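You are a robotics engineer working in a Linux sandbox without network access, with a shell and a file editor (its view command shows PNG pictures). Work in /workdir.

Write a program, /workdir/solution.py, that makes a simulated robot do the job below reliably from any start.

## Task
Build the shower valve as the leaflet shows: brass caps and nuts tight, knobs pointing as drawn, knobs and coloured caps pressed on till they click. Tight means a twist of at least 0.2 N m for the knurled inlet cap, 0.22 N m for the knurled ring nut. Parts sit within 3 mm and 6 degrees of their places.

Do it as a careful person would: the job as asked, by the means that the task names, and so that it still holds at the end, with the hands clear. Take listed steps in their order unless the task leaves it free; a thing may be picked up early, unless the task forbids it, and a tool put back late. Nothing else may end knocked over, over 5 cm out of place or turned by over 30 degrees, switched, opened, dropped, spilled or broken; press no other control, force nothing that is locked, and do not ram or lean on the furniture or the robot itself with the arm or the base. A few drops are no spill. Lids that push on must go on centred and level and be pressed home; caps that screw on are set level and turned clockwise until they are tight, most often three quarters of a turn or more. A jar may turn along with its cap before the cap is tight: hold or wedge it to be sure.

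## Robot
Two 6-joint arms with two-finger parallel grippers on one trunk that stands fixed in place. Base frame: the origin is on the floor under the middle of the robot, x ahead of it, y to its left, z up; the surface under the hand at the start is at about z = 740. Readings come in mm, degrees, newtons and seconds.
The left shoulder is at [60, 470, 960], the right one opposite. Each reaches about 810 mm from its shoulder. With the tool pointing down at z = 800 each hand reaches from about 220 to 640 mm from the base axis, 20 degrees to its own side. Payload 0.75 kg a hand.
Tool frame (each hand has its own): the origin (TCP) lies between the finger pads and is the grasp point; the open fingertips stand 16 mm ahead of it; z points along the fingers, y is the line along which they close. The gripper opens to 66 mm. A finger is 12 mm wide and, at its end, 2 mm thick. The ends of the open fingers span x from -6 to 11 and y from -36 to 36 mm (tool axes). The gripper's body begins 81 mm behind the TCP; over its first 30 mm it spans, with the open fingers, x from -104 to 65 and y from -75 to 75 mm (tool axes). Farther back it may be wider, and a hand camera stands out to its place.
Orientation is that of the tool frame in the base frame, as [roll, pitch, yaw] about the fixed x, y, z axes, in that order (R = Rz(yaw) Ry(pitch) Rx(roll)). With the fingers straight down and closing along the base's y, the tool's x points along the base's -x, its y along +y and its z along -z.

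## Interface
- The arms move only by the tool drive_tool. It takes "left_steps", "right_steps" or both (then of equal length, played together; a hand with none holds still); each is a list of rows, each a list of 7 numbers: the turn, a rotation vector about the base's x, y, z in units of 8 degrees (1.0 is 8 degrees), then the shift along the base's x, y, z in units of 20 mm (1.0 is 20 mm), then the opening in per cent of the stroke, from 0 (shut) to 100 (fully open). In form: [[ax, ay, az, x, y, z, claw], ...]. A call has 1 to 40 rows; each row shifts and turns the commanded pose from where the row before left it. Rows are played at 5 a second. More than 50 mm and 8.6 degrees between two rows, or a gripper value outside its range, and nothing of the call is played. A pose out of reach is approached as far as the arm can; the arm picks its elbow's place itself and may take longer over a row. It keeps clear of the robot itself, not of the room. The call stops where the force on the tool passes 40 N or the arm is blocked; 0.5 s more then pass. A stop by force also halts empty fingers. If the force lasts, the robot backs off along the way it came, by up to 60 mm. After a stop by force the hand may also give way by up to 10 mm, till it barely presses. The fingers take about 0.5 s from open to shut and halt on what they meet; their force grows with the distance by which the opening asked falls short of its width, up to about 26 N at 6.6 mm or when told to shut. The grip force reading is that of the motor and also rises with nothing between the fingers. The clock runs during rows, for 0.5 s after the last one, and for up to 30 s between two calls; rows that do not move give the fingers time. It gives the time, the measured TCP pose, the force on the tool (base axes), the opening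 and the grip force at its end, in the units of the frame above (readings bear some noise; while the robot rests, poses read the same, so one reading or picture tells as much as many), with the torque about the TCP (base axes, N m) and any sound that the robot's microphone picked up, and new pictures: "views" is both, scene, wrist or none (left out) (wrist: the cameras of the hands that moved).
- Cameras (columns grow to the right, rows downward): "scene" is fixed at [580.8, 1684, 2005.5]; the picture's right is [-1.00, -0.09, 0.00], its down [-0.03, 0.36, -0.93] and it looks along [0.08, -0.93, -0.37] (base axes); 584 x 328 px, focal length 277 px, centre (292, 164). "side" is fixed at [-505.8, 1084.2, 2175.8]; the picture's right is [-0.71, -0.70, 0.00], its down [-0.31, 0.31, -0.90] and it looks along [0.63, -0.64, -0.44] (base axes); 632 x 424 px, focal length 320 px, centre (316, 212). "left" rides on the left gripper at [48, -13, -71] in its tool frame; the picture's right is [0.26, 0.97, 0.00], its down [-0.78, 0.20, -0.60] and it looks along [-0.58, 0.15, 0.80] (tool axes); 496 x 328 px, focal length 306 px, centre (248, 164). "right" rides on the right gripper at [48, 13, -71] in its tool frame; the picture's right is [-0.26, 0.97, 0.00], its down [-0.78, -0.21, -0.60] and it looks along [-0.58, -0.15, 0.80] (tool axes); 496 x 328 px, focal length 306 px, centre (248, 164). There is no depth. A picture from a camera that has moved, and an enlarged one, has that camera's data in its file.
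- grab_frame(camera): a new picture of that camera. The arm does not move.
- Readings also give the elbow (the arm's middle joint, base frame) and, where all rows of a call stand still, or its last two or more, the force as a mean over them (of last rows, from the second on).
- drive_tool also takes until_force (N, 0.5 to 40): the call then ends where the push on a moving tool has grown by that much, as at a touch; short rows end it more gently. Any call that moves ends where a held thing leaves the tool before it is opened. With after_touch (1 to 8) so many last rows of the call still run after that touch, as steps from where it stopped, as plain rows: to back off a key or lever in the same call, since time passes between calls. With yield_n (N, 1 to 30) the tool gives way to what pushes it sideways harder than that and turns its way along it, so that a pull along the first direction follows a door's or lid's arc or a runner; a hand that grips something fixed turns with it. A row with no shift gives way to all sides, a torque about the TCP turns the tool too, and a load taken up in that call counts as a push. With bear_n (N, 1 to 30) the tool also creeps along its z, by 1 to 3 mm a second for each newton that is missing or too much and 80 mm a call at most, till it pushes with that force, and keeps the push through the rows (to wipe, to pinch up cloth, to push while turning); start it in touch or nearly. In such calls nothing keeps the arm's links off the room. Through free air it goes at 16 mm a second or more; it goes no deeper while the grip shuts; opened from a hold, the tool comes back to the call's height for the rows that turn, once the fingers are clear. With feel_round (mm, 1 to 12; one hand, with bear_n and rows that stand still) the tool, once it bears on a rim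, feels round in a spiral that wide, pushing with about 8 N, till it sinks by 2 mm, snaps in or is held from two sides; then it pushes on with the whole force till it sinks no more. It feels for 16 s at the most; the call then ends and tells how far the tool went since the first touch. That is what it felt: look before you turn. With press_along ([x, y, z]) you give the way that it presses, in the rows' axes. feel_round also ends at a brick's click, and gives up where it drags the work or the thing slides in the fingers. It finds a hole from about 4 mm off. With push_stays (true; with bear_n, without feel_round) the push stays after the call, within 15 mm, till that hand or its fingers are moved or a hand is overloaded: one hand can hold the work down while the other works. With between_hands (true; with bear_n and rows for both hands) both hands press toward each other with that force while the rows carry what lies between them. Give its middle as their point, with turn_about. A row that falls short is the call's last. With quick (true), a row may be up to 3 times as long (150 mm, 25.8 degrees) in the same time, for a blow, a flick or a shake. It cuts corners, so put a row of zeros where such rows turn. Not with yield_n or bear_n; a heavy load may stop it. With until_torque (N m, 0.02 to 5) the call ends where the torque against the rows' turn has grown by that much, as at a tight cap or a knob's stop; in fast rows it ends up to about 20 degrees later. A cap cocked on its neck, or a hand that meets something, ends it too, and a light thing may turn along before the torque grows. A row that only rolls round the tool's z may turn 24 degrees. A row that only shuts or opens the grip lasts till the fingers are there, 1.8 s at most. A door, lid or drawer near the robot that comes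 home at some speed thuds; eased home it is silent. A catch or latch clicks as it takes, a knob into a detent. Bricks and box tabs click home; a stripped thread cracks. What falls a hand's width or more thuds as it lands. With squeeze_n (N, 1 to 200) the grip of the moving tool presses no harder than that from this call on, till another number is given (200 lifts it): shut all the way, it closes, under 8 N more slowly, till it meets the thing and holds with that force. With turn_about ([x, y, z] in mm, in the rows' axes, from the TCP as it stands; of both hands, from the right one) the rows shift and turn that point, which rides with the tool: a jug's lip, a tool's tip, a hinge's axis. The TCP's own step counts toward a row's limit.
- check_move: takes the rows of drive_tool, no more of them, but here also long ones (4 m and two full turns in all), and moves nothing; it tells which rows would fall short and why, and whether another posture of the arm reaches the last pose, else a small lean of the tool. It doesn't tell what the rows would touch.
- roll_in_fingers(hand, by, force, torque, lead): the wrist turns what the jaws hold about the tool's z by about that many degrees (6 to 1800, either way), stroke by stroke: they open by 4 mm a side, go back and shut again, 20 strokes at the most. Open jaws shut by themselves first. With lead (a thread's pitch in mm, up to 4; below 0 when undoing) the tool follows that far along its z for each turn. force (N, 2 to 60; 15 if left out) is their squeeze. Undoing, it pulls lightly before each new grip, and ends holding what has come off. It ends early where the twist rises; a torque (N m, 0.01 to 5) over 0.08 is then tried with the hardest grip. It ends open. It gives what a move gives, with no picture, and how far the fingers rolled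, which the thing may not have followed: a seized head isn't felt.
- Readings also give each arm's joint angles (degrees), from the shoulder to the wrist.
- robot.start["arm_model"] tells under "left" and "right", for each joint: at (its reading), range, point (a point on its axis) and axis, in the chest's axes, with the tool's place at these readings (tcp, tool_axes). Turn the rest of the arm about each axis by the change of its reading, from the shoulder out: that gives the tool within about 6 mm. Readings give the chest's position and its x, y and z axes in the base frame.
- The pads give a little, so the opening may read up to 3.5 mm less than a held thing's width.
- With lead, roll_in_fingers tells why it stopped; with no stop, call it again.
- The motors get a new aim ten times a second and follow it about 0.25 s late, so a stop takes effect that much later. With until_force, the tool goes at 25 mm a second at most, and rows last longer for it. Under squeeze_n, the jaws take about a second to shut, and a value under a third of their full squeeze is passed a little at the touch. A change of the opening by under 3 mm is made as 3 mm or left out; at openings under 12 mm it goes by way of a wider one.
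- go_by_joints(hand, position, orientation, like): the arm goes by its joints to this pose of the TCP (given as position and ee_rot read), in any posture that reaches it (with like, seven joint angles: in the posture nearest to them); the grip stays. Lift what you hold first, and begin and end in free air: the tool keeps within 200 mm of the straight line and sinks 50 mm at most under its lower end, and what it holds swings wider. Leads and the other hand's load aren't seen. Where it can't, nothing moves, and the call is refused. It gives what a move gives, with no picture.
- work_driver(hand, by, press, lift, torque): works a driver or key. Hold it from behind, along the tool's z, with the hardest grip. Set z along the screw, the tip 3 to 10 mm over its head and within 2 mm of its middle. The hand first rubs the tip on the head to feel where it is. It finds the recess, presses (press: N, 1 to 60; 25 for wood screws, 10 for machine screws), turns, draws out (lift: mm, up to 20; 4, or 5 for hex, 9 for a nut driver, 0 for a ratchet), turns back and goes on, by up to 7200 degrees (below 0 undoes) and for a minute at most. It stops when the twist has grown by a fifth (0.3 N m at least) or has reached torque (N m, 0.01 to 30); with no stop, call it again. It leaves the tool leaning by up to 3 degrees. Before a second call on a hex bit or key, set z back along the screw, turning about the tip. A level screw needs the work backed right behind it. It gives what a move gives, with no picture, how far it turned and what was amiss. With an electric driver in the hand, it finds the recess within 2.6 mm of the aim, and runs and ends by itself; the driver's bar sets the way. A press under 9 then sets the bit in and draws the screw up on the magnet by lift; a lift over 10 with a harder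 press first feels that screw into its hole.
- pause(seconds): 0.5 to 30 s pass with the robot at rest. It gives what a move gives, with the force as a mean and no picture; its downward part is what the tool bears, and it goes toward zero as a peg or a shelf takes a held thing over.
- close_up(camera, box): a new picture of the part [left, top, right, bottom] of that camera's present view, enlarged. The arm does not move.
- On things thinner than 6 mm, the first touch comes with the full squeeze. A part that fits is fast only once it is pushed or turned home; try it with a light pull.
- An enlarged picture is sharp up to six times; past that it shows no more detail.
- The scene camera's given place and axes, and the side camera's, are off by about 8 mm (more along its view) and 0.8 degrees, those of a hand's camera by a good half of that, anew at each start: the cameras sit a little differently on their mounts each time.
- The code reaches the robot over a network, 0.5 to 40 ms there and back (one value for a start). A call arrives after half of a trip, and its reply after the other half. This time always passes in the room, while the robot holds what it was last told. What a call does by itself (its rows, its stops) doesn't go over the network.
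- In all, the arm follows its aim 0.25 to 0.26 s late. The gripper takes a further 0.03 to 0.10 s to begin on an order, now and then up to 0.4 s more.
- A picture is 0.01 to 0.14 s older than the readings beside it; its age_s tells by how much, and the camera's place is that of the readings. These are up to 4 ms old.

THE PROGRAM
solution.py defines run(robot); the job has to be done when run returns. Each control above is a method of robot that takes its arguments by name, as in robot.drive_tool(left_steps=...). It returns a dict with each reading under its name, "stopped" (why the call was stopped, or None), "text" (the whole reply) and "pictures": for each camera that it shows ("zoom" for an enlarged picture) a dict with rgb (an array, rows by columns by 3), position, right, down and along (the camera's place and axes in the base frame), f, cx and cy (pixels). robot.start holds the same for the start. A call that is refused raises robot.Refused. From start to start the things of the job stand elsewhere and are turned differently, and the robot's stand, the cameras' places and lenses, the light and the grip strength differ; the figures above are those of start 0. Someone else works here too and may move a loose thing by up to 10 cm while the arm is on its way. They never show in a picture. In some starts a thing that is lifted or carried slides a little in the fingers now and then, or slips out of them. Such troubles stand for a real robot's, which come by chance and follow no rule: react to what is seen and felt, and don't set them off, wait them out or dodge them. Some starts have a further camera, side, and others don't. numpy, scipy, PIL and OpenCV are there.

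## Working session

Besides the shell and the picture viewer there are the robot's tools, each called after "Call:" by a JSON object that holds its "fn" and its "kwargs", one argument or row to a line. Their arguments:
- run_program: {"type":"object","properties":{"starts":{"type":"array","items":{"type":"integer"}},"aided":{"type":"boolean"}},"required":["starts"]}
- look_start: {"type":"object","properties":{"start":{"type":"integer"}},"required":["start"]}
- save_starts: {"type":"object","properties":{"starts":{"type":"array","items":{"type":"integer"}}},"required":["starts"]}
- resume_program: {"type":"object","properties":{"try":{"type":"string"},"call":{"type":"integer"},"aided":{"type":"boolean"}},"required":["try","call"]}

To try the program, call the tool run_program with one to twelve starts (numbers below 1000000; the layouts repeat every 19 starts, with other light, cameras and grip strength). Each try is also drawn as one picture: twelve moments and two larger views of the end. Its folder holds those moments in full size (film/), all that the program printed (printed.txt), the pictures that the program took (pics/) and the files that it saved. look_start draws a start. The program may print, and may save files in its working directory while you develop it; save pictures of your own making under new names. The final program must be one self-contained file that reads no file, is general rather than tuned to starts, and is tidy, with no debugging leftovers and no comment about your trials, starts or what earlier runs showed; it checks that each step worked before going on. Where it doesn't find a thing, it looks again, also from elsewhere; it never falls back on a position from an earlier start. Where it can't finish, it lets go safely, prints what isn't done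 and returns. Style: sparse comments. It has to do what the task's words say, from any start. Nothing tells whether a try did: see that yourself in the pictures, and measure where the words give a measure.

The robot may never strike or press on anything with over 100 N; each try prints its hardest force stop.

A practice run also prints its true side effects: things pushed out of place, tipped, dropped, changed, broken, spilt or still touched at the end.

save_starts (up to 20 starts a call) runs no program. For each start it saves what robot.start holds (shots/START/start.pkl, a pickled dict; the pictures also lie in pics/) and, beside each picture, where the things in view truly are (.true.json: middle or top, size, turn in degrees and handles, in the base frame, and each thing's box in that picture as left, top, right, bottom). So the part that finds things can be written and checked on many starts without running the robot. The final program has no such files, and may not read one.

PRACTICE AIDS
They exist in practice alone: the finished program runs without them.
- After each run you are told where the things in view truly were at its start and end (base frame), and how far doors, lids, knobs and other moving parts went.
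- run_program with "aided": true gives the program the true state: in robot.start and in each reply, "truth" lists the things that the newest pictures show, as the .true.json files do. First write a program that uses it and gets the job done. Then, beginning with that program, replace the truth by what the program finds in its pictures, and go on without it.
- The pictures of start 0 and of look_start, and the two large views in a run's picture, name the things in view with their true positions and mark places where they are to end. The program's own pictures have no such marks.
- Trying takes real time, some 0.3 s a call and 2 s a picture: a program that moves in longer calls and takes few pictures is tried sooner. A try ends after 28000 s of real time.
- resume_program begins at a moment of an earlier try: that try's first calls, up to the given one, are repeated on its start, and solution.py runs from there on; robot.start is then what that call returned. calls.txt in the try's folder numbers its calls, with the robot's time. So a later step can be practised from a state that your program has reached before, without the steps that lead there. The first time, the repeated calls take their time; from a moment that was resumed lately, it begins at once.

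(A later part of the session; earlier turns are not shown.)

```bash
cd /workdir/dev; sed -n 1,620p ../solution.py
```

```text
"""Builds the shower valve with both arms, guided by the two hand cameras."""
import cv2
import numpy as np
from scipy.optimize import linear_sum_assignment
from scipy.spatial.transform import Rotation

# ---------------------------------------------------------------- geometry

X, Y, Z = np.eye(3)
DOWN = np.diag([-1.0, 1.0, -1.0])
DEG = np.pi / 180
norm = np.linalg.norm


def unit(v):
    return v / (norm(v, axis=-1, keepdims=True) + 1e-12)


def rot(v):
    return Rotation.from_rotvec(v).as_matrix()


def rotvec(R):
    return Rotation.from_matrix(R).as_rotvec()


def angle(a, b):
    return np.arccos(np.clip(unit(a) @ unit(b), -1, 1))


def heading(v):
    return np.arctan2(v[1], v[0])


def swing(a, b):
    """The shortest turn that takes direction a to direction b."""
    axis = np.cross(a, b)
    return rot(unit(axis if norm(axis) > 1e-9 else np.cross(a, X + 0.1 * Y)) * angle(a, b))


def pose(p=(0, 0, 0), R=None):
    T = np.eye(4)
    T[:3, 3] = p
    if R is not None:
        T[:3, :3] = R
    return T


def inv(T):
    return pose(-T[:3, :3].T @ T[:3, 3], T[:3, :3].T)


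def apply(T, P):
    return np.asarray(P, float) @ T[:3, :3].T + T[:3, 3]


def nudge(T, d):
    """T shifted by d[:3] and turned about its own origin by d[3:], in the outer axes."""
    return pose(T[:3, 3] + d[:3], rot(d[3:]) @ T[:3, :3])


def gap(A, B):
    """The nudge that takes B to A."""
    return np.r_[A[:3, 3] - B[:3, 3], rotvec(A[:3, :3] @ B[:3, :3].T)]


def raised(T, dz):
    return pose((0, 0, dz)) @ T


def spun(a):
    return pose(R=rot(a * Z))


def flat(T):
    """T stood level at the same place."""
    return pose(T[:3, 3], swing(T[:3, 2], Z) @ T[:3, :3])


# -------------------------------------------------------------- kinematics

UPPER, CRANK, FORE, HAND = 305.85, np.arctan2(60, 300), 300.0, 199.8
FLANGE = np.array([[0.0, 0, 1], [0, 1, 0], [-1, 0, 0]])
LOW = np.array([-120, -60, 30, -110, 16, -168]) * DEG
HIGH = np.array([120, 67, 165, 110, 120, 168]) * DEG


def axis_turn(k, a):
    R = np.eye(3)
    i, j = (k + 1) % 3, (k + 2) % 3
    R[i, i] = R[j, j] = np.cos(a)
    R[j, i], R[i, j] = np.sin(a), -np.sin(a)
    return R


def forward(q):
    """The tool's pose, counted from the shoulder."""
    R = axis_turn(2, q[0])
    a, b = q[1] + CRANK, q[1] + q[2]
    wrist = R @ (UPPER * np.sin(a) + FORE * np.sin(b), 0, UPPER * np.cos(a) + FORE * np.cos(b))
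    R = R @ axis_turn(1, b - np.pi / 2) @ axis_turn(0, q[3]) @ axis_turn(1, q[4])
    R = R @ axis_turn(0, q[5]) @ FLANGE
    return pose(wrist + HAND * R[:, 2], R)


def inverse(T):
    """Joint angles for a pose counted from the shoulder; a straight elbow if it is too far."""
    w = T[:3, 3] - HAND * T[:3, 2]
    bend = np.arccos(np.clip((w @ w - UPPER ** 2 - FORE ** 2) / (2 * UPPER * FORE), -1, 1))
    lift = np.arctan2(norm(w[:2]), w[2]) - np.arctan2(FORE * np.sin(bend), UPPER + FORE * np.cos(bend))
    R = axis_turn(2, heading(w)) @ axis_turn(1, lift + bend - np.pi / 2)
    R = R.T @ T[:3, :3] @ FLANGE.T
    return np.array([heading(w), lift - CRANK, bend + CRANK, np.arctan2(R[1, 0], -R[2, 0]),
                     np.arccos(np.clip(R[0, 0], -1, 1)), np.arctan2(R[0, 1], R[0, 2])])


def leverage(q):
    """How far the arm's weight pulls on each joint, in half metres."""
    hand = 0.2 * np.sin(q[1] + q[2] + q[4] * np.cos(q[3]))
    fore = 0.6 * np.sin(q[1] + q[2]) + hand
    return np.array([0, 0.75 * np.sin(q[1] + CRANK) + fore, fore, 0, hand, 0])


# ------------------------------------------------------------------ motion

TIP = 16.0
TIPS = np.array([7.5, 0, TIP])
STROKE = 66.0
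SAG = np.array([0, 1.36, 0.54, 0, 0.3, 0]) * DEG
STIFFNESS = np.array([43, 265, 227, 10, 37, 10.4]) * 1000
JITTER = np.array([0.05, 0.14, 0.13, 0.09, 0.11, 0.11]) * DEG


class Trouble(Exception):
    """A step did not work out; it may be tried again."""


def between(A, B, t):
    return nudge(A, t * gap(B, A))


def eased(n):
    """Fractions of a way for n full rows and two shorter ones at its end."""
    steps = np.r_[np.ones(n), 0.55, 0.2] if n > 1 else np.ones(1)
    return np.cumsum(steps) / steps.sum()


def camera_pose(picture):
    return pose(picture["position"], rot(rotvec(np.transpose([picture["right"], picture["down"], picture["along"]]))))


class Arm:
    """One arm. Poses are true ones: readings corrected by the measured joint offsets."""

    def __init__(self, robot, hand):
        self.robot, self.hand = robot, hand
        self.side = 1 if hand == "left" else -1
        start = robot.start
        self.shoulder = pose(np.add(start["chest position"], start["arm_model"][hand]["point"][1]))
        self.given_shoulder = self.shoulder
        self.offset = np.zeros(6)
        self.droop = np.zeros(6)
        self.friction = 1.0
        self.claw = 100.0
        self.load = np.zeros(6)
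        self.heard = ""
        self.cast = np.zeros(3)
        self.read(start)
        self.mount = inv(self.tool()) @ camera_pose(start["pictures"][hand])
        self.given_mount = self.mount
        self.aim = self.q - SAG * leverage(self.q)

    def read(self, reply):
        R = Rotation.from_euler("xyz", reply[self.hand + "_ee_rot"], degrees=True).as_matrix()
        self.q = inverse(inv(self.given_shoulder) @ pose(reply[self.hand + "_position"], R))
        self.width = reply[self.hand + "_gripper_width"]
        self.squeeze = reply[self.hand + "_finger_force"]
        self.force = np.array(reply[self.hand + "_force"])
        self.torque = reply[self.hand + "_torque"][2]
        self.reply = reply

    def tool(self, q=None):
        q = self.q if q is None else q
        return self.shoulder @ forward(q + self.offset + self.droop * leverage(q))

    def joints(self, T):
        q = inverse(inv(self.shoulder) @ T) - self.offset
        return q - self.droop * leverage(q)

    def margin(self, T):
        """How far the pose lies inside the joints' ranges; below zero it is out of reach."""
        q = self.joints(T)
        return min((q - LOW).min(), (HIGH - q).min())

    def band(self, q):
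        """How far a joint's aim has to lead before friction lets it move."""
        return np.array([0.16, self.friction * (0.57 + 0.64 * leverage(q)[1]), 0.22, 0.1, 0.2, 0.13]) * DEG

    def lead(self):
        return self.aim - self.load + SAG * leverage(self.q) - self.q

    def drive(self, path, hold=0, loads=None, touching=False, sliding=True, **options):
        """Plays one row for each set of joint angles, with sag, friction and loads made up for."""
        start, at, aim, rows = self.q, self.q, self.aim, []
        lead = np.clip(self.lead(), -self.band(at), self.band(at))
        for q, self.load in zip(path, loads or [np.zeros(6)] * len(path)):
            moves = np.abs(q - at) > 0.03 * DEG
            lead = np.where(moves, np.sign(q - at) * self.band(q), lead) * sliding
            at = np.where(moves, q, at)
            goal = at + lead - SAG * leverage(at) + self.load
            d = gap(forward(goal), forward(aim))
            n = int(max(norm(d[:3]) / 49, norm(d[3:]) / ((25 if options.get("quick") else 8.5) * DEG))) + 1
            rows += [[*d[3:] / n / (8 * DEG), *d[:3] / n / 20, self.claw]] * n
            aim = goal
        rows += [[0.0] * 6 + [self.claw]] * hold
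        for i in range(0, len(rows), 40):
            steps = [[float(v) for v in row] for row in rows[i:i + 40]]
            self.read(self.robot.drive_tool(**{self.hand + "_steps": steps}, **options))
            self.heard += str(self.reply.get("heard", ""))
            if self.reply["stopped"]:
                break
        self.aim = aim
        if self.reply["stopped"]:
            self.lose_aim()
            if "left the tool" in self.reply["stopped"]:
                raise Trouble("a part slipped out of the fingers")
        elif len(path) and not touching:
            miss = at - self.q
            self.aim = aim - miss * (1 if max(abs(at - start)) > 8 * DEG or max(abs(miss)) > DEG else 0.5)
        return self.reply

    def lose_aim(self):
        """After a stop, or a move that the robot steered itself, the aim is about where the arm is."""
        self.load = np.zeros(6)
        self.aim = self.q - SAG * leverage(self.q)

    def line(self, T, step=12.0, **options):
        here = self.tool()
        d = gap(T, here)
        n = int(max(norm(d[:3]) / step, norm(d[3:]) / (6 * DEG))) + 1
        return self.drive([self.joints(between(here, T, t)) for t in eased(n)], **options)

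    def bend(self, force, point=10 * Z):
        """How far the joints give when a point of the tool exerts this force."""
        here = apply(self.tool(), point)
        J = np.array([apply(self.tool(self.q + d), point) - here for d in np.eye(6) * 1e-4]) * 1e4
        return J @ force / STIFFNESS

    def push(self, T, force, step=3.0, **options):
        """Moves toward a pose while bearing on what is in the way with a force."""
        here, load = self.tool(), self.bend(-force * Z)
        shares = eased(int(norm(gap(T, here)[:3]) / step) + 1)
        return self.drive([self.joints(between(here, T, t)) for t in shares], touching=True,
                          loads=[self.load + t * (load - self.load) for t in shares], **options)

    def drag(self, T, friction=11, lift=7):
        """Slides a heavy thing over the table, taking some of its weight; in a turn it twists between the pads."""
        here = self.tool()
        d = gap(T, here)
        way = norm([*d[:2], 70 * d[5]])
        load = self.bend(np.r_[friction * d[:2] / way, lift]) * (0.08, 1, 1, 0.08, 1, 0)
        T = nudge(T, np.r_[np.zeros(5), 70 * d[5] / way * 17 * DEG])
        shares = eased(int(max(norm(d[:2]) / 9, norm(gap(T, here)[3:]) / (5 * DEG))) + 2)
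        self.drive([self.q] + [self.joints(between(here, T, t)) for t in shares], touching=True,
                   loads=[self.bend(lift * Z)] + [load] * len(shares))

    def settle(self, T, within=0.7, tries=5):
        """Closes in on a pose, moving only those joints that are worth their jitter."""
        weight = np.array([1, 1, 0.45, 45, 45, 25])
        for _ in range(tries):
            here = self.tool()
            error = weight * gap(T, here)
            if norm(error) < within:
                break
            J = np.array([weight * gap(self.tool(self.q + d), here) for d in np.eye(6) * 1e-4]).T * 1e4
            best = (np.inf, None)
            for mask in range(1, 64):
                use = [j for j in range(6) if mask >> j & 1]
                step = np.zeros(6)
                step[use] = np.linalg.lstsq(J[:, use], error, rcond=None)[0]
                cost = norm(J @ step - error) ** 2 + norm(J[:, use] * JITTER[use]) ** 2
                best = min(best, (cost, step), key=lambda b: b[0])
            self.drive([self.q + best[1]])
        return norm(weight * gap(T, self.tool()))

    def grip(self, width, squeeze=200):
        self.claw = float(np.clip(100 * width / STROKE, 0, 100))
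        self.drive([], hold=1, touching=True, squeeze_n=squeeze)
        return self.width

    def relax(self):
        self.drive([self.q], touching=True, sliding=False)

    def twist(self, turn, force=0, pace=8 * DEG, **options):
        """Rolls the last joint alone, clockwise as seen from above; gives how far it went."""
        start, n = self.q, int(abs(turn) / pace) + 1
        self.drive([start + np.eye(6)[5] * turn * (i + 1) / n for i in range(n)], touching=True, sliding=False,
                   loads=[self.bend(-force * Z)] * n, **options)
        return self.q[5] - start[5]

    def steady_torque(self):
        """The torque about the tool's axis once a thread has stopped creeping."""
        return np.mean([self.drive([], hold=rows, touching=True)[self.hand + "_torque"][2] for rows in (1, 1, 1)])

    def route(self, T, floor):
        """Poses that lead up to the floor height, over by the joints, and down to a pose."""
        here = self.tool()
        ends = [raised(P, max(0, floor - P[2, 3])) for P in (here, T)]
        a, b = (np.clip(self.joints(P), LOW, HIGH) for P in ends)
        over = [self.tool(a + t * (b - a)) for t in np.linspace(0, 1, 30)]
        over = [raised(P, max(0, floor - P[2, 3])) for P in over]
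        up = [between(here, ends[0], t) for t in np.linspace(0, 1, 6)]
        down = [between(ends[1], T, t) for t in np.linspace(0, 1, 6)]
        return np.array(up + over + down)

    def travel(self, T, floor=0):
        poses = self.route(T, floor)
        qs = np.clip([self.joints(P) for P in poses], LOW, HIGH)
        steps = np.array([gap(B, A) for A, B in zip(poses, poses[1:])])
        pace = np.where((np.arange(len(steps)) < 5) | (np.arange(len(steps)) > 35), 20, 42)
        cost = np.maximum(norm(steps[:, :3], axis=1) / pace, norm(steps[:, 3:], axis=1) / (7.8 * DEG))
        cost = np.r_[0, np.cumsum(cost + 1e-9)]
        at = eased(int(cost[-1] + 0.3) + 1) * cost[-1]
        self.drive(np.transpose([np.interp(at, cost, q) for q in qs.T]))
        if self.reply["stopped"]:
            raise Trouble(f"the {self.hand} arm was stopped on its way: {self.reply['stopped']}")

    def plumb(self, point, roll=None):
        """The pose with the fingers straight down at a point and the last joint at this angle."""
        q = self.joints(pose(point, rot(self.outward(point) * Z) @ DOWN))
        return pose(point, rot(self.outward(point) * Z) @ DOWN) @ spun((self.q[5] if roll is None else roll) - q[5])

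    def touching(self, point):
        """The pose with the fingertips' edge on a point, leaning little more than the reach asks for."""
        for lean in range(5, 36, 5):
            R = rot(self.outward(point) * Z) @ rot(-lean * DEG * Y) @ DOWN
            if self.distance(point - (HAND + TIP) * R[:, 2]) < 565:
                break
        return pose(point - R @ TIPS, R)

    def distance(self, points):
        return norm(np.asarray(points)[..., :2] - self.shoulder[:2, 3], axis=-1)

    def outward(self, point):
        return heading(point - self.shoulder[:3, 3])

    def picture(self, point=None, span=None):
        """A new view; with a point, an enlarged one of about span mm round it."""
        if point is None:
            return self.view(self.robot.grab_frame(camera=self.hand), self.hand)
        lens = self.robot.start["pictures"][self.hand]
        P = apply(inv(self.tool() @ self.mount), point)
        size = SIZE * np.clip(lens["f"] * span / P[2] / SIZE[1], 0.2, 1)
        corner = np.clip((lens["cx"], lens["cy"]) + lens["f"] * P[:2] / P[2] - size / 2, 0, SIZE - size)
        box = [float(v) for v in (*corner, *(corner + size))]
        return self.view(self.robot.close_up(camera=self.hand, box=box), "zoom")

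    def view(self, reply, name):
        picture = reply["pictures"][name]
        self.q = inverse(inv(self.given_shoulder) @ camera_pose(picture) @ inv(self.given_mount))
        return View(picture, self)

    def viewpoint(self, point, distance, turn=0, pitch=0, roll=0, floor=890):
        """A reachable pose that shows the point just ahead of the fingers, near the given angles."""
        sight = apply(self.mount, distance * unit(np.array([0, -0.2, 1])))
        options = [(abs(a) + 1.5 * abs(b) + 1.5 * abs(c), turn + a, pitch + b, roll + c)
                   for a in range(-120, 121, 20) for b in (0, -10, 10, 20, 30, 45) for c in (0, -15, 15, -30, 30)]
        for _, a, b, c in sorted(options):
            R = rot((self.outward(point) + a * DEG) * Z) @ rot(-b * DEG * Y) @ rot(c * DEG * X) @ DOWN
            T = pose(point - R @ sight, R)
            T = raised(T, max(0, floor - T[2, 3]))
            if max(abs(b), abs(c)) <= 35 and self.margin(T) > 3 * DEG:
                return T
        raise Trouble(f"the {self.hand} camera can't get a view of {np.round(point)}")

    def park(self):
        self.travel(self.shoulder @ pose((260, 0, 20), DOWN), 930)


# ---------------------------------------------------------------- pictures

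BRASS, WHITE, GREY, SLATE, DARK, RED, BLUE, GREEN, MAT, WOOD, CHROME = range(11)
SIZE = np.array([496, 328])


def soft(x):
    return 0.5 + 0.5 * np.tanh(x)


def sample(image, u):
    u = np.clip(u - 0.5, -9, 999).astype(np.float32)
    return cv2.remap(image, u, None, cv2.INTER_LINEAR, borderMode=cv2.BORDER_REPLICATE)


def finger_edges(width):
    """The outline of both fingers in the tool frame, as pairs of points."""
    edges = np.array([[(-1.3, 0, 16), (-16.1, 4.1, -24)], [(-1.3, 0, 16), (8.3, 0, 16)],
                      [(8.3, 2.4, 16), (16.45, 19.5, -24)]]) + width / 2 * Y
    return np.array([edges, edges * (1, -1, 1)])


class View:
    """A picture of a hand camera, with the maps that models are scored on."""

    def __init__(self, picture, arm):
        self.rgb, self.f = picture["rgb"], picture["f"]
        self.centre = np.array([picture["cx"], picture["cy"]], float)
        self.arm, self.q, self.width = arm, arm.q.copy(), arm.width
        self.cache, self.fix = {}, np.eye(4)

    def pose(self):
        return self.fix @ self.arm.tool(self.q) @ self.arm.mount

    def pixels(self, P):
        return self.centre + self.f * P[..., :2] / np.maximum(P[..., 2:], 5)

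    def project(self, P):
        return self.pixels(apply(inv(self.pose()), P))

    def cached(self, key, make):
        if key not in self.cache:
            self.cache[key] = make()
        return self.cache[key]

    def clear(self):
        """1 where neither a finger nor the picture's border is in the way."""
        def make():
            mask = np.zeros(SIZE[::-1], np.uint8)
            mask[2:-2, 2:-2] = 1
            for edges, side in zip(finger_edges(self.width), (1, -1)):
                far = edges[:, 0] + 1.45 * (edges[:, 1] - edges[:, 0])
                P = np.vstack([edges[:, 0], far, far[0] + 70 * side * Y, edges[2, 1] + 45 * side * Y])
                hull = cv2.convexHull(self.pixels(apply(inv(self.arm.mount), P)).astype(np.int32))
                cv2.fillConvexPoly(mask, hull, 0)
                cv2.polylines(mask, [hull], True, 0, int(self.f / 60) + 3)
            return mask
        return self.cached("clear", make)

    def shows(self, u):
        return sample(self.clear(), np.atleast_2d(u)[None])[0] > 0

    def lab(self):
        def make():
            lab = cv2.cvtColor(self.rgb.astype(np.float32) / 255, cv2.COLOR_RGB2Lab)
            return cv2.GaussianBlur(lab, (0, 0), 0.8)
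        return self.cached("lab", make)

    def tones(self):
        """Redness, blueness and lightness, as logarithms."""
        red, green, blue = np.log(cv2.GaussianBlur(self.rgb.astype(np.float32), (0, 0), 0.7) + 8).transpose(2, 0, 1)
        return np.dstack([red - green, blue - green, green])

    def cast(self):
        """How far the camera's colours are off, from a view of a green board on the wooden table."""
        tones = self.tones()[::2, ::2].reshape(-1, 3) - (-0.09, -0.21, 4.8)
        steps = np.arange(-0.61, 0.8, 0.02)
        counts = cv2.GaussianBlur(np.histogram2d(tones[:, 0], tones[:, 1], (steps, steps))[0], (0, 0), 1.5)
        both = counts[15:46, 15:46] * counts[33:64, 6:37]
        mat = 0.02 * (np.array(np.unravel_index(both.argmax(), both.shape)) - 15)
        return np.median(tones[norm(tones[:, :2] - mat, axis=1) < 0.08], axis=0)

    def colours(self):
        """For each material, how much each pixel speaks for it (up to 100) or against it."""
        def make():
            a, b, light = np.float32(self.tones() - self.arm.cast).transpose(2, 0, 1)
            lit = soft((light - 4.15) * 6)
            red, blue = soft((a - 0.62) * 8) * soft((b + 0.35) * 8), soft((b - 0.17) * 10)
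            green = soft((-a - 0.13) * 20) * soft((-a - b - 0.47) * 12) * lit
            neutral = soft((b + 0.23) * 14) * soft((a + 0.03) * 20) * (1 - red) * (1 - blue)
            slate = soft((a + b + 0.18) * 14) * soft((b + 0.29) * 15) * soft((4.8 - light) * 6) * (1 - red) * (1 - blue)
            brass = soft((-b - 0.62) * 8)
            glare = soft((light + self.arm.cast[2] - 5.42) * 15)
            mat = soft((0.05 - a) * 15) * soft((b + 0.45) * 10) * (1 - blue) * (1 - green) * lit
            wood = soft((a - b - 0.42) * 15)
            white = np.maximum(np.maximum(neutral, 0.45 * mat) * lit, soft((light - 5.2) * 12) * soft((b + 0.25) * 14))
            likes = [np.maximum(brass, 0.6 * glare), white, np.maximum(neutral, 0.6 * glare), slate,
                     (1 - lit) * (1 - brass) * (1 - red) * (1 - blue), red, blue, green, mat, wood, 0 * a + 0.5]
            return np.int8((np.array(likes) * 200 - 100) * self.clear())
        return self.cached("colours", make)

    def redness(self):
        """Above zero where a pixel is red or pink."""
        def make():
            a, b, _ = np.float32(self.tones() - self.arm.cast).transpose(2, 0, 1)
            return np.clip((a + 1.5 * np.minimum(b + 0.22, 0) - 0.3) / 0.35, -0.5, 1) * self.clear()
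        return self.cached("redness", make)

    def ridges(self, blur):
        """Thin edges spread by a blur, with their direction as two harmonics."""
        def thin():
            gx, gy = cv2.Sobel(self.lab(), -1, 1, 0) / 8, cv2.Sobel(self.lab(), -1, 0, 1) / 8
            xx, xy, yy = (gx * gx).sum(2), (gx * gy).sum(2), (gy * gy).sum(2)
            a = np.arctan2(2 * xy, xx - yy)
            m = np.sqrt(0.5 * (xx + yy + np.hypot(xx - yy, 2 * xy)))
            v, u = np.indices(m.shape, dtype=np.float32)
            c, s = np.cos(a / 2), np.sin(a / 2)
            crest = (m >= cv2.remap(m, u + c, v + s, 1)) & (m >= cv2.remap(m, u - c, v - s, 1))
            e = crest * np.clip((m - 0.8) / 2.5, 0, 1) * self.clear()
            return np.dstack([e * np.cos(a), e * np.sin(a), e * np.cos(2 * a), e * np.sin(2 * a)])

        def make():
            m = cv2.GaussianBlur(self.cached("thin", thin), (0, 0), blur) * (2.8 * blur)
            return m / np.maximum(1, norm(m[..., 2:], axis=2, keepdims=True))
        return self.cached(blur, make)

    def snap(self, P, along, reach):
        """The picture's edges next to model points: places, normals and weights."""
        u = self.pixels(P)
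        t = unit(self.pixels(P + 0.01 * along) - u)
        n = t[:, ::-1] * (1, -1)
        s = np.arange(-reach - 1.5, reach + 1.51, 0.5)
        across = u[:, None] + n[:, None] * s[:, None]
        strip = sum(sample(self.lab(), across + k * t[:, None]) for k in (-1.5, 0, 1.5)) / 3
        g, s = norm(strip[:, 4:] - strip[:, :-4], axis=2), s[3:-3]
        crest = (g[:, 1:-1] >= g[:, 2:]) & (g[:, 1:-1] >= g[:, :-2])
        merit = np.minimum(g[:, 1:-1], 20) * crest * np.exp(-0.5 * (s / (0.6 * reach)) ** 2)
        i, k = np.arange(len(u)), merit.argmax(1)
        a, b, c = g[i, k], g[i, k + 1], g[i, k + 2]
        shift = s[k] + np.clip(0.25 * (a - c) / np.minimum(a - 2 * b + c, -1e-6), -0.3, 0.3)
        weight = np.clip((b - 2) / 6, 0, 1) * (merit.max(1) > 0) * self.shows(u)
        return shift, n, weight


# ------------------------------------------------------------------ models


def ring(x, y, z, r, n):
    a = (np.arange(n) + 0.5) * 2 * np.pi / n
    return np.c_[x + r * np.cos(a), y + r * np.sin(a), np.full(n, z), -np.sin(a), np.cos(a), 0 * a]


def stroke(a, b, spacing):
    a, b = np.array(a, float), np.array(b, float)
    n = int(norm(b - a) / spacing) + 1
    return np.c_[a + np.outer((np.arange(n) + 0.5) / n, b - a), np.tile(unit(b - a), (n, 1))]


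def frame(x, y, z):
    c = [(-x, -y, z), (x, -y, z), (x, y, z), (-x, y, z)]
    return list(zip(c, c[1:] + c[:1]))


def spread(n):
    """n points spread evenly over the unit square."""
    return (np.arange(n) + 0.5) / n, (np.arange(n) * 0.618034 + 0.3) % 1


class Shape:
    """Upright tubes (x, y, z0, z1, inner, outer radius, material), boxes and extra edges."""

    stands_out = None

    def __init__(self, tubes=(), boxes=(), lines=(), bevel=0.3, spacing=1.6):
        self.tubes, self.boxes, self.lines = list(tubes), list(boxes), list(lines)
        self.bevel, self.spacing = bevel, spacing
        edges = [stroke(a, b, spacing) for a, b in self.lines]
        faces = []
        for x, y, z0, z1, ri, ro, material in self.tubes:
            b = min(bevel, (z1 - z0) / 3)
            for r, side in ((ro, 1), (ri, -1))[:2 if ri else 1]:
                for z in (z1 - b, z0 + b)[:2 if z1 - z0 > 1 else 1]:
                    edges.append(ring(x, y, z, r - side * b, int(6.28 * r / spacing) + 4))
                s, t = spread(int(6.28 * r * (z1 - z0) / spacing ** 2 / 2) + 1)
                n = np.c_[np.cos(6.283 * t), np.sin(6.283 * t), 0 * t]
                faces.append((r * n + (x, y, z0) + np.outer(s * (z1 - z0), Z), side * n, material))
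            s, t = spread(int(3.14 * (ro * ro - ri * ri) / spacing ** 2 / 2) + 1)
            r = np.sqrt(ri * ri + s * (ro * ro - ri * ri))
            for z, side in ((z1, 1), (z0, -1)):
                faces.append((np.c_[x + r * np.cos(6.283 * t), y + r * np.sin(6.283 * t), z + 0 * t],
                              side * Z, material))
        for lo, hi, material in self.boxes:
            size = np.subtract(hi, lo)
            for k in range(3):
                s, t = spread(int(size[k - 1] * size[k - 2] / spacing ** 2 / 2) + 1)
                for side in (0, 1):
                    P = np.roll(np.c_[side + 0 * s, s, t], k, axis=1) * size + lo
                    faces.append((P, np.eye(3)[k] * (2 * side - 1), material))
        self.edges = np.vstack(edges)
        self.points = np.vstack([P for P, _, _ in faces])
        self.normals = np.vstack([np.broadcast_to(n, P.shape) for P, n, _ in faces])
        self.materials = np.concatenate([np.full(len(P), m) for P, _, m in faces])
        self.low, self.high = self.points.min(0), self.points.max(0)
        self.middle = (self.low[2] + self.high[2]) / 2 * Z
        self.radius = norm(self.points - self.middle, axis=1).max()

    def hidden(self, P, eye, skin):
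        D = eye - P
        D = np.where(np.abs(D) < 1e-6, 1e-6, D)
        out = np.zeros(len(P), bool)
        dd = D[:, 0] ** 2 + D[:, 1] ** 2
        for x, y, z0, z1, ri, ro, _ in self.tubes:
            ta, tb = (z0 + skin - P[:, 2]) / D[:, 2], (z1 - skin - P[:, 2]) / D[:, 2]
            ta, tb = np.maximum(np.minimum(ta, tb), 0), np.minimum(np.maximum(ta, tb), 1)
            u, v = P[:, 0] - x, P[:, 1] - y
            oo, od = u * u + v * v, u * D[:, 0] + v * D[:, 1]
            near, first, last = (oo + t * (2 * od + t * dd) for t in (np.clip(-od / dd, ta, tb), ta, tb))
            wall = np.maximum(first, last) > (ri + skin) ** 2 if ri else True
            out |= (tb > ta) & (near < (ro - skin) ** 2) & wall & (z1 - z0 > 2 * skin)
        for lo, hi, _ in self.boxes:
            ta, tb = (np.add(lo, skin) - P) / D, (np.subtract(hi, skin) - P) / D
            out |= np.minimum(np.maximum(ta, tb).min(1), 1) > np.maximum(np.minimum(ta, tb).max(1), 0)
        return out

    def distance(self, P):
        """From points to the shape, with its tubes taken as solid."""
        sides = [np.stack([np.hypot(P[..., 0] - x, P[..., 1] - y) - r, np.maximum(z0 - P[..., 2], P[..., 2] - z1)], -1)
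                 for x, y, z0, z1, _, r, _ in self.tubes]
        sides += [np.maximum(lo - P, P - hi) for lo, hi, _ in self.boxes]
        return np.min([norm(np.maximum(d, 0), axis=-1) + np.minimum(d.max(-1), 0) for d in sides], axis=0)

    def outline(self, eye):
        """Edge points and their directions, as seen from an eye in the shape's frame."""
        edges = [self.edges]
        for x, y, z0, z1, _, r, _ in self.tubes:
            d = eye[:2] - (x, y)
            if z1 - z0 > 2 and norm(d) > r:
                for a in heading(d) + np.arccos(r / norm(d)) * np.array([-1, 1]):
                    u, v = x + r * np.cos(a), y + r * np.sin(a)
                    step = self.spacing * norm(eye - (x, y, z0)) / norm(d)
                    edges.append(stroke((u, v, z0), (u, v, z1), step))
```

```bash
cd /workdir/dev; awk 'length>120{print NR": "$0}' ../solution.py; grep -n "^# ---" ../solution.py; sed -n '/^class Job/,$p' ../solution.py
```

```text
1112:     return score, score / np.mean([sight.area * (kind not in (SLEEVE, PLATE)) + 5 * sight.length + 1 for sight in sights])
1805: PERCHES = [pose(rise * Z, rot(tilt * DEG * Y)) for rise, tilt in ((0, 0), (9, 7), (9, -7), (17, 13), (17, -13), (31, 0))]
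7:# ---------------------------------------------------------------- geometry
80:# -------------------------------------------------------------- kinematics
124:# ------------------------------------------------------------------ motion
380:# ---------------------------------------------------------------- pictures
524:# ------------------------------------------------------------------ models
807:# ------------------------------------------------------------------ things
985:# --------------------------------------------------------------- searching
1189:# ------------------------------------------------------------- calibration
1301:# --------------------------------------------------------------- the bench
1551:# ---------------------------------------------------------------- planning
1801:# ----------------------------------------------------------------- the job
class Job:
    def __init__(self, robot):
        self.bench = Bench(robot)
        self.planner = Planner(self.bench)
        self.carried, self.held, self.brought = None, None, None

    def slide_body(self, step, turning=False):
        """Slides the body over the table till the arm that works next reaches it with ease."""
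        bench, body = self.bench, self.bench.body
        for _ in range(4):
            effort = self.planner.outlook(body.T[None], step, turning)[0]
            plan = self.planner.shift(step, turning) if effort > 7 else None
            if plan is None:
                break
            arm, grasp, goal = plan
            arm.claw = 100.0
            bench.move(arm, raised(body.T @ grasp, 30))
            arm.line(raised(body.T @ grasp, 22))
            arm.settle(raised(body.T @ grasp, 22), 1.5, 2)
            arm.line(body.T @ grasp, 6)
            if abs(arm.grip(0) - 51) < 5:
                held = inv(arm.tool()) @ body.T
                arm.drag(goal @ inv(held))
                arm.relax()
                bench.place_body(arm.tool() @ held if arm.reply["stopped"] else goal)
            arm.grip(STROKE)
            arm.line(raised(arm.tool(), 45), 10)
            bench.follow_body(arm, 6)

    def pick(self, arm, part, grasp, lift=20):
        bench, kind = self.bench, part.kind
        depth = TIP - apply(inv(grasp), part.shape.points)[:, 2].min()
        before = part.T @ grasp @ pose(-(depth + 12) * Z)
        arm.claw = 100 * opening(kind, grasp) / STROKE
        bench.move(arm, before)
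        view, others = arm.picture(part.middle(), 2 * part.shape.radius + 25), bench.things(part, False)
        cover = variances((1.5, 1.5, 0.5), (1, 1, 2 if kind.keyed else 0.01))
        T = locate(part.shape, [view], part.T, cover, others)[0]
        share = evidence(kind, [view], T, others)[1]
        if share < 0.3:
            raise Trouble(f"the {kind.name} is no longer where it was")
        part.T = T
        arm.line(T @ grasp @ pose(-5 * Z), 8)
        arm.settle(T @ grasp @ pose(-5 * Z), 1.2, 2)
        arm.line(T @ grasp, 4)
        arm.settle(T @ grasp, 0.8, 3)
        if abs(gap(T @ grasp, arm.tool())[2]) > 1.6:
            arm.line(T @ grasp, 4)
        if kind is PLATE:
            arm.grip(kind.width - 1.5)
        # A plate that the light touch misses has tipped, and a squeeze would flip it.
        tipped = kind is PLATE and arm.width < kind.width - 1 and arm.squeeze < 1
        gripped = not tipped and -5.5 < arm.grip(0) - thickness(kind, grasp) < 3
        held = inv(arm.tool()) @ T
        if not gripped or norm(gap(T @ grasp, arm.tool())[:3]) > 6:
            self.planner.failed.append(T @ grasp)
            arm.grip(opening(kind, grasp))
            arm.line(before)
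            raise Trouble(f"the grip on the {kind.name} failed")
        self.carried, self.held = part, between_pads(held, kind)
        bench.parts.remove(part)
        arm.line(raised(arm.tool(), lift), 8)

    def carry(self, arm, T):
        """Takes the held part to a pose and sees whether it has slid on the way."""
        part = self.carried
        self.bench.move(arm, T @ inv(self.held), (part.shape, self.held))
        middle = apply(arm.tool() @ self.held, part.shape.middle) - 10 * Z
        held = self.regard(arm, [arm.picture(middle, 2 * part.shape.radius + 50)], 30)
        if norm(gap(held, self.held)[:3]) > 3.5:
            self.held = held

    def regard(self, arm, views, room):
        """The held part's pose in the tool frame; it may have slid down between the pads by some mm."""
        kind, tool = self.carried.kind, arm.tool()
        hand, T = [(hand_shape(arm.width), tool)], tool @ self.held
        down = unit(tool[2, 1] * tool[:3, 1] - Z)
        options = [pose(d * down) @ T for d in np.arange(0, room, 2.0)]
        slid = max(options, key=lambda U: merit([Sight(kind.shape, v, U, 200, hand) for v in views], U[None], 1.3)[0])
        axes = np.kron(np.eye(2), tool[:3, :3])
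        cover = axes @ variances((1.5, 0.5, 2), (0.7, 4, 1.5 if kind.keyed else 0.01)) @ axes.T
        T, met = locate(kind.shape, views, T, cover, hand)
        if norm(gap(slid, T)[:3]) > 3:
            U, better = locate(kind.shape, views, slid, cover, hand)
            T = U if better > 1.15 * met else T
        if kind in CARTRIDGES:
            T = find_key(kind, views, T, hand, 30)[0]
        return inv(tool) @ T

    def let_go(self, arm):
        part, top = self.carried, apply(self.held, self.carried.shape.points)[:, 2].min()
        arm.relax()
        part.T = arm.tool() @ self.held
        self.carried = None
        arm.grip(opening(part.kind, inv(self.held), 9))
        arm.line(arm.tool() @ pose(-(TIP - top + 10) * Z), 8)

    def set_down(self, arm, goal):
        part = self.carried
        goal = raised(goal, self.bench.floor(apply(goal, part.shape.middle)) - lowest(part.shape, goal))
        self.carry(arm, raised(goal, 28))
        arm.line(raised(goal, 4) @ inv(self.held), 6)
        for depth in (0.5, 2, 4):
            arm.line(raised(goal, -depth) @ inv(self.held), 3, touching=True)
            if arm.force[2] > 4:
                break
        self.let_go(arm)
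        part.astray = True
        self.bench.parts.append(part)

    def restand(self, user, part):
        """Sets a part down where and how an arm can grasp it better."""
        arm = self.bench.reaching(user, part.middle())
        grasp, T = self.planner.restand(arm, part, user)
        self.pick(arm, part, grasp)
        self.set_down(arm, T @ inv(grasp))

    def views(self, arm, point, span, others):
        """Enlarged views from the hand and from the side, both tied to the body as the hand sees it."""
        bench, body = self.bench, self.bench.body
        views = [a.picture(point, span) for a in (arm, bench.watch(arm))]
        others = others + [(hand_shape(arm.width), arm.tool())]
        seen, met = locate(body.shape, views[:1], body.T, variances((1.5, 1.5, 0.4), (0.15, 0.15, 0.5)), others)
        side, met2 = locate(body.shape, views[1:], seen, variances(1.5, 0.2), others)
        if max(met, met2) < 0.17:
            raise Trouble("the body is no longer where it was")
        views[1].fix = seen @ inv(side)
        bench.place_body(seen)
        return views, seen

    def sight(self, arm, place):
        """Measures the held part and the body; gives the body's pose as the hand sees it."""
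        kind, T = self.carried.kind, arm.tool() @ self.held
        mouth = apply(self.bench.body.T, place[:3, 3] + (kind.entry - kind.seat) * Z)
        span = 2 * kind.shape.radius + 45 + max(T[2, 3] - mouth[2] - 10, 0)
        views, seen = self.views(arm, (apply(T, kind.shape.middle) + mouth) / 2, span, [(kind.shape, T)])
        self.held = self.regard(arm, views, max(T[2, 3] - mouth[2] + 2, 4))
        return seen

    def wiggle(self, arm, T, down, side):
        """Bears down with a sideways force that goes round, so that a part slides off a chamfer."""
        turns = np.arange(12) * np.pi / 3
        forces = [side * np.array([np.cos(a), np.sin(a), 0]) - down * Z for a in turns] + [-down * Z]
        arm.drive([arm.joints(T)] * len(forces), touching=True, sliding=False, loads=[arm.bend(f) for f in forces])

    def insert(self, arm, home):
        """Lowers the held part from just over its mouth as far as it goes; tells whether it went in."""
        kind = self.carried.kind

        def tool(z, spin=0):
            return raised(home, z - kind.seat) @ spun(spin * DEG) @ inv(self.held)

        def foot():
            F = inv(home) @ arm.tool() @ self.held
            return F[2, 3] + kind.seat

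        for z in (4.5, 1.5):
            arm.line(tool(kind.entry + z))
        arm.line(tool(kind.entry - 3.5), 4, touching=True)
        if foot() > kind.entry - 2.8 and arm.force[2] < 4:
            arm.line(tool(kind.entry - 5), 4, touching=True)
        if foot() > kind.entry - 2.8:
            self.wiggle(arm, tool(kind.entry - 4), 10, 1.3)
        for force in (2, 2, 4, 7, 10, 13, 13, 13) if kind in (CHECK, THERMOSTAT, FLOW) else (2, 2, 2, 4, 6):
            z = foot()
            if z < kind.start + 0.7 or force > 2 and (z > kind.entry - 3 or z < kind.start + 1.7):
                break
            arm.push(tool(max(kind.start - 1.5, z - 10)), force)
        if kind in CARTRIDGES and kind.start + 2 < foot() < kind.start + 5:
            for spin in (5, -5, 12, -12):
                arm.push(tool(kind.start - 1.5, spin), 12)
                if foot() < kind.start + 2:
                    break
            arm.push(tool(kind.start - 1.5, 0.2 * spin), 12)
        if kind.start + 2.5 < foot() < kind.entry - 3:
            self.wiggle(arm, tool(max(foot() - 4, kind.start)), 12, 2.5)
            for _ in range(3):
                if foot() > kind.start + 1.7:
                    arm.push(tool(max(kind.start - 1.5, foot() - 10)), 8)
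        return foot() < min(kind.start + 2.5, kind.entry - 2.5)

    def put_on(self, arm, place):
        """Brings the held part to its place on the body, puts it in and lets go of it."""
        bench, part, kind = self.bench, self.carried, self.carried.kind
        points = bench.body.shape.points
        under = norm(points[:, :2] - place[:2, 3], axis=1) < norm(kind.shape.points[:, :2], axis=1).max() + 3
        hover = max(points[under, 2].max(), kind.entry) + 8
        seen = bench.body.T

        def over(z):
            return seen @ raised(place, z - kind.seat)

        bench.watch(arm)
        self.carry(arm, over(hover + 20))
        for attempt in range(8):
            height = hover if attempt % 4 == 0 else kind.entry + 8
            arm.line(over(height) @ inv(self.held), 6 if attempt else 10, touching=attempt > 0)
            if attempt % 2 == 0:
                seen = self.sight(arm, place)
            if abs(arm.width - kind.width) > 6 or apply(self.held, kind.shape.points)[:, 2].min() > TIP - 2:
                raise Trouble(f"the {kind.name} has slid too far in the fingers")
            if height > kind.entry + 12:
                arm.line(over(hover - 3) @ inv(self.held))
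                arm.line(over(kind.entry + 8) @ inv(self.held), 8)
            if self.insert(arm, seen @ place):
                self.let_go(arm)
                return part.T
        raise Trouble(f"the {kind.name} did not go in")

    def measure(self, arm, kind, T):
        """Where a part sits on the body, in the body's frame; None if it is not seen there."""
        body = self.bench.body
        views, seen = self.views(arm, apply(T, kind.shape.middle), 2 * kind.shape.radius + 45, [(kind.shape, T)])
        others = [(body.shape, seen), (hand_shape(arm.width), arm.tool())]
        cover = variances((0.7, 0.7, 3), (1.5, 1.5, 3 if kind.keyed else 0.01))
        fits = [locate(kind.shape, views, T @ off, cover, others, 4) for off in PERCHES[:None if kind is PLATE else 1]]
        U, met = max(fits, key=lambda fit: fit[1])
        if kind in CARTRIDGES:
            U = find_key(kind, views, U, others, 4)[0]
        F = inv(seen) @ U
        colour, edges = Sight(kind.shape, views[0], U, 400, others).score(U[None], 0.5)
        return F if met > 0.14 and colour + edges > 0.58 else None

    def press(self, arm, kind, F):
        """Presses a part home with the fingertips; tells whether it took the full force and clicked."""
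        body, (face, width) = self.bench.body, kind.press

        def tool(z):
            return arm.touching(apply(body.T, (F[0, 3], 0, z + face)))

        def foot():
            return apply(arm.tool(), TIPS)[2] - TABLE - face

        arm.travel(tool(F[2, 3] + kind.height - face + 9))
        arm.grip(width)
        arm.line(tool(F[2, 3] + 9), 6)
        arm.line(tool(F[2, 3] + 4))
        arm.settle(tool(F[2, 3] + 4), 1, 2)
        arm.line(tool(F[2, 3] + 1.5))
        for force in (2, 8, 13, 18, 22, 26, 30):
            arm.push(tool(max(kind.seat - 4, foot() - 4.5)), force)
            firm = bool(arm.reply["stopped"]) or arm.force[2] > 29
            if firm:
                break
        if foot() > kind.seat + 2:
            self.wiggle(arm, tool(foot() - 2), 18, 2.5)
        arm.relax()
        arm.line(raised(arm.tool(), 35), 8)
        arm.grip(opening(kind))
        return firm and (kind not in CLICKING or any(sound in arm.heard for sound in ("snap", "click")))

    def tighten(self, arm, enough):
        """Turns on in small steps till the torque is enough or the pads slip; gives the highest torque."""
        peak = 0
        for step in range(14):
            arm.twist(3.5 * DEG, hold=1)
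            torque = arm.steady_torque()
            peak = max(peak, torque)
            if peak > enough or peak > max(torque + 0.07, 0.17) or step > 3 and peak < 0.075:
                break
        return peak

    def swing_back(self, arm, lift):
        """Rolls the open fingers back for the next stroke, lifted over the body's pins."""
        if lift:
            arm.line(raised(arm.tool(), lift), 8)
        arm.twist(-150 * DEG - arm.q[5], pace=20 * DEG, quick=True)
        if arm.reply["stopped"]:
            raise Trouble("the fingers caught on the body")

    def screw(self, arm, kind, F):
        """Turns a cap or nut down stroke by stroke, and then tight; gives the highest torque."""
        def tool():
            z = max(F[2, 3] - PITCH * turned / (2 * np.pi), kind.seat)
            z += TIP + (min(kind.tips, 4.5) if snug else kind.tips)
            T = arm.plumb(apply(self.bench.body.T, (F[0, 3], 0, z)), (7 * len(peaks) - 155) * DEG)
            return T @ pose(-1.5 * snug * X)

        turned, peaks, snug = 0, [], F[2, 3] < kind.seat + 0.8
        arm.claw = 100 * (kind.width + 9) / STROKE
        self.bench.move(arm, raised(tool(), kind.height + 5))
        arm.line(raised(tool(), 3), 6)
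        for _ in range(12):
            arm.line(tool(), 4)
            arm.settle(tool(), 0.8, 3)
            if abs(arm.grip(0) - kind.width) > 4:
                raise Trouble(f"the {kind.name} is not between the fingers")
            if not snug:
                turned += arm.twist(275 * DEG, 4, until_torque=0.12)
            if snug or arm.reply["stopped"]:
                peaks.append(self.tighten(arm, kind.torque + 0.09))
                snug = peaks[-1] > 0.1
            arm.relax()
            arm.grip(kind.width + 9)
            if max(peaks, default=0) > kind.torque + 0.09 or len(peaks) > 3:
                break
            self.swing_back(arm, 16 if kind is INLET_CAP else 0)
        arm.line(raised(arm.tool(), kind.height + 7), 8)
        return max(peaks, default=0)

    def fetch(self, arm, step):
        """Takes a step's part, after setting it down better if need be; gives its place on the body."""
        bench, (kind, at) = self.bench, step
        for tries in range(6):
            part = bench.find(arm, kind)
            cost, grasp, goal = self.planner.direct(arm, part, bench.body.T @ pose((at, 0, kind.seat)))
            if cost < (np.inf if tries else 12) and not (part.key_hidden and tries < 3):
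                self.pick(arm, part, grasp)
                return inv(bench.body.T) @ goal
            self.restand(arm, part)
        raise Trouble(f"the {kind.name} could not be stood up")

    def drive_home(self, arm, step, F):
        """Screws or presses a part home that has been put on; gives where it then sits."""
        bench, (kind, at), torque = self.bench, step, 0
        if kind.torque:
            self.slide_body(step, True)
            arm = min(bench.arms, key=lambda a: a.distance(apply(bench.body.T, F[:3, 3])) - 25 * (a is arm))
        for tries in range(3):
            if kind.torque:
                torque = max(torque, self.screw(arm, kind, F))
                done = torque > kind.torque + (0.09, 0.06, 0.03)[tries]
            else:
                done = self.press(arm, kind, F) or tries == 2
            F = self.measure(arm, kind, bench.body.T @ pose((at, 0, kind.seat), F[:3, :3]))
            if F is None or done and sits(step, F, kind.seat + 1.5):
                break
        return F if done else None

    def build(self, step):
        """Does a step; after a mishap at the body it first looks whether the part is on it already."""
        bench, (kind, at) = self.bench, step
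        arm, F = bench.arms[step in TRIM_STEPS], None
        if self.brought == step:
            T = bench.body.T @ pose((at, 0, kind.start))
            bench.look(arm, apply(T, kind.shape.middle), 150)
            F = self.measure(arm, kind, T)
            if F is not None and not sits(step, F, kind.start + 3):
                bench.parts.append(Part(kind, bench.body.T @ F, True))
                F = None
        if F is None:
            self.slide_body(step)
            place = self.fetch(arm, step)
            self.brought, arm.heard = step, ""
            F = self.measure(arm, kind, self.put_on(arm, place))
        if F is None or not sits(step, F, kind.start + 3):
            raise Trouble(f"the {kind.name} does not sit right")
        if kind.torque or kind.press:
            F = self.drive_home(arm, step, F)
        if F is None or not sits(step, F, kind.seat + 1.8):
            raise Trouble(f"the {kind.name} is not home")
        bench.record(bench.fitted + [step])

    def reseat(self, arm, T):
        """Takes the cover plate where it hangs under the knobs, levels it and lowers it again."""
        bench, part = self.bench, Part(PLATE, T)
        bench.parts = [part]
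        _, grasp, home = self.planner.direct(arm, part, bench.body.T @ pose(PLATE.seat * Z))
        if grasp is None:
            raise Trouble("no way was found to grasp the cover plate")
        self.pick(arm, part, grasp, 2)
        try:
            self.insert(arm, home)
        finally:
            self.let_go(arm)

    def review(self):
        """Nothing holds the cover plate down: sees that it still lies on its pins."""
        bench, arm = self.bench, self.bench.arms[1]
        bench.record([step for step in STEPS if step != PLATE_STEP])
        for turn in (0, -35, 35, 0):
            T = bench.body.T @ pose(PLATE.seat * Z)
            bench.look(arm, T[:3, 3], 190, turn)
            F = self.measure(arm, PLATE, T)
            if F is not None and sits(PLATE_STEP, F, PLATE.seat + 1.8):
                return bench.record(STEPS)
            if F is not None and F[2, 3] > PLATE.seat + 1.8:
                self.reseat(arm, bench.body.T @ F)
        raise Trouble("the cover plate is not down")

    def recover(self):
        """After a mishap: empties the hand and lifts it clear."""
        bench, arm, part = self.bench, self.bench.busy, self.carried
        arm.relax()
        if part is not None and arm.width < 3:
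            T = arm.tool() @ self.held
            bench.parts.append(Part(part.kind, raised(T, bench.floor(T[:3, 3]) - lowest(part.shape, T)), True))
            self.carried = part = None
        if part is None:
            arm.grip(min(arm.width + 9, STROKE))
        if arm.tool()[2, 3] < bench.overhead() + 20:
            arm.line(raised(arm.tool(), bench.overhead() + 20 - arm.tool()[2, 3]), 8)
        if part is not None:
            self.set_down(arm, self.planner.put_back(arm, part, inv(self.held)))

    def persist(self, tries, work, *arguments):
        """Does a piece of work, starting over after each mishap."""
        for attempt in range(1, tries + 1):
            try:
                if attempt > 1:
                    self.recover()
                    self.bench.follow_body(self.bench.busy, 4)
                return work(*arguments)
            except Exception as trouble:
                if attempt == tries:
                    raise
                print("Trying again:", trouble)

    def withdraw(self, after_mishap):
        """Leaves both hands empty and clear of the work."""
        moves = [self.recover] * 2 * after_mishap + [arm.park for arm in self.bench.arms]
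        for move in moves:
            try:
                move()
            except Exception as trouble:
                print("While withdrawing:", trouble)


def sits(step, F, height):
    """Whether a part at F in the body's frame is on its place, no higher than this."""
    kind, at = step
    straight = angle(F[:3, 2], Z) < 5 * DEG and not (kind.keyed and abs(heading(F[:, 0])) > 5 * DEG)
    return straight and norm(F[:2, 3] - (at, 0)) < 2.5 and F[2, 3] < height


def run(robot):
    job = Job(robot)
    try:
        job.bench.take_stock()
        for step in STEPS:
            job.persist(9, job.build, step)
        job.persist(3, job.review)
    except Exception as trouble:
        print("Stopped:", trouble)
    undone = [step[0].name for step in STEPS if step not in job.bench.fitted]
    job.withdraw(bool(undone))
    print("Not done: " + ", ".join(undone) if undone else "The shower valve is built.")
```

```bash
cd /workdir/dev; export OPENBLAS_NUM_THREADS=1; cat ed.py; sed -n 1095,1116p ../solution.py; sed -n 1798,1810p ../solution.py
```

```text
import os
os.chdir('/workdir/dev/src')
def sub(f,a,b,n=1):
    s=open(f).read();assert a in s,(f,a);open(f,'w').write(s.replace(a,b,n))
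def block(f,start,end,new):
    s=open(f).read();a=s.index(start);b=s.index(end,a+1) if end else len(s);open(f,'w').write(s[:a]+new+s[b:])
        rough.append((scores.max() * likelihood(kind, T), poses[scores.argmax()]))
    rough.sort(key=lambda r: -r[0])
    if rough[0][0] < 0:
        return rough[0][1]
    picks = []
    for _, T in rough:
        if len(picks) < guesses and all(angle(T[:3, 2], U[:3, 2]) > 28 * DEG for U in picks):
            picks.append(T)
    picks = [hunt(shape, views, T, variances(2.5, 10), np.geomspace(2.5, 0.6, 9), others, 110)[0] for T in picks]
    T = max(picks, key=lambda T: evidence(kind, views, T, others, shape)[0])
    return best_spin(kind.shape, views, T) if kind.keyed else T


def evidence(kind, views, T, others=(), shape=None):
    """The merit of a loose part's pose, and its share of the most that it could be."""
    sights = [Sight(shape or kind.loose, view, T, 400, others) for view in views]
    score = merit(sights, T[None], 0.6)[0] * likelihood(kind, T)
    return score, score / np.mean([sight.area * (kind not in (SLEEVE, PLATE)) + 5 * sight.length + 1 for sight in sights])


def find_key(kind, views, T, others, known=0):
    """Turns a cartridge about its axis till its key covers the red in the views; also gives the red area.
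        return best[1]


# ----------------------------------------------------------------- the job

PITCH = 1.5
# The cover plate lies on its pins, or hangs on the sleeves with one end or both.
PERCHES = [pose(rise * Z, rot(tilt * DEG * Y)) for rise, tilt in ((0, 0), (9, 7), (9, -7), (17, 13), (17, -13), (31, 0))]


def between_pads(held, kind):
    """Shut pads centre a part and lay its axis in their plane."""
    if endwise(inv(held)):
```

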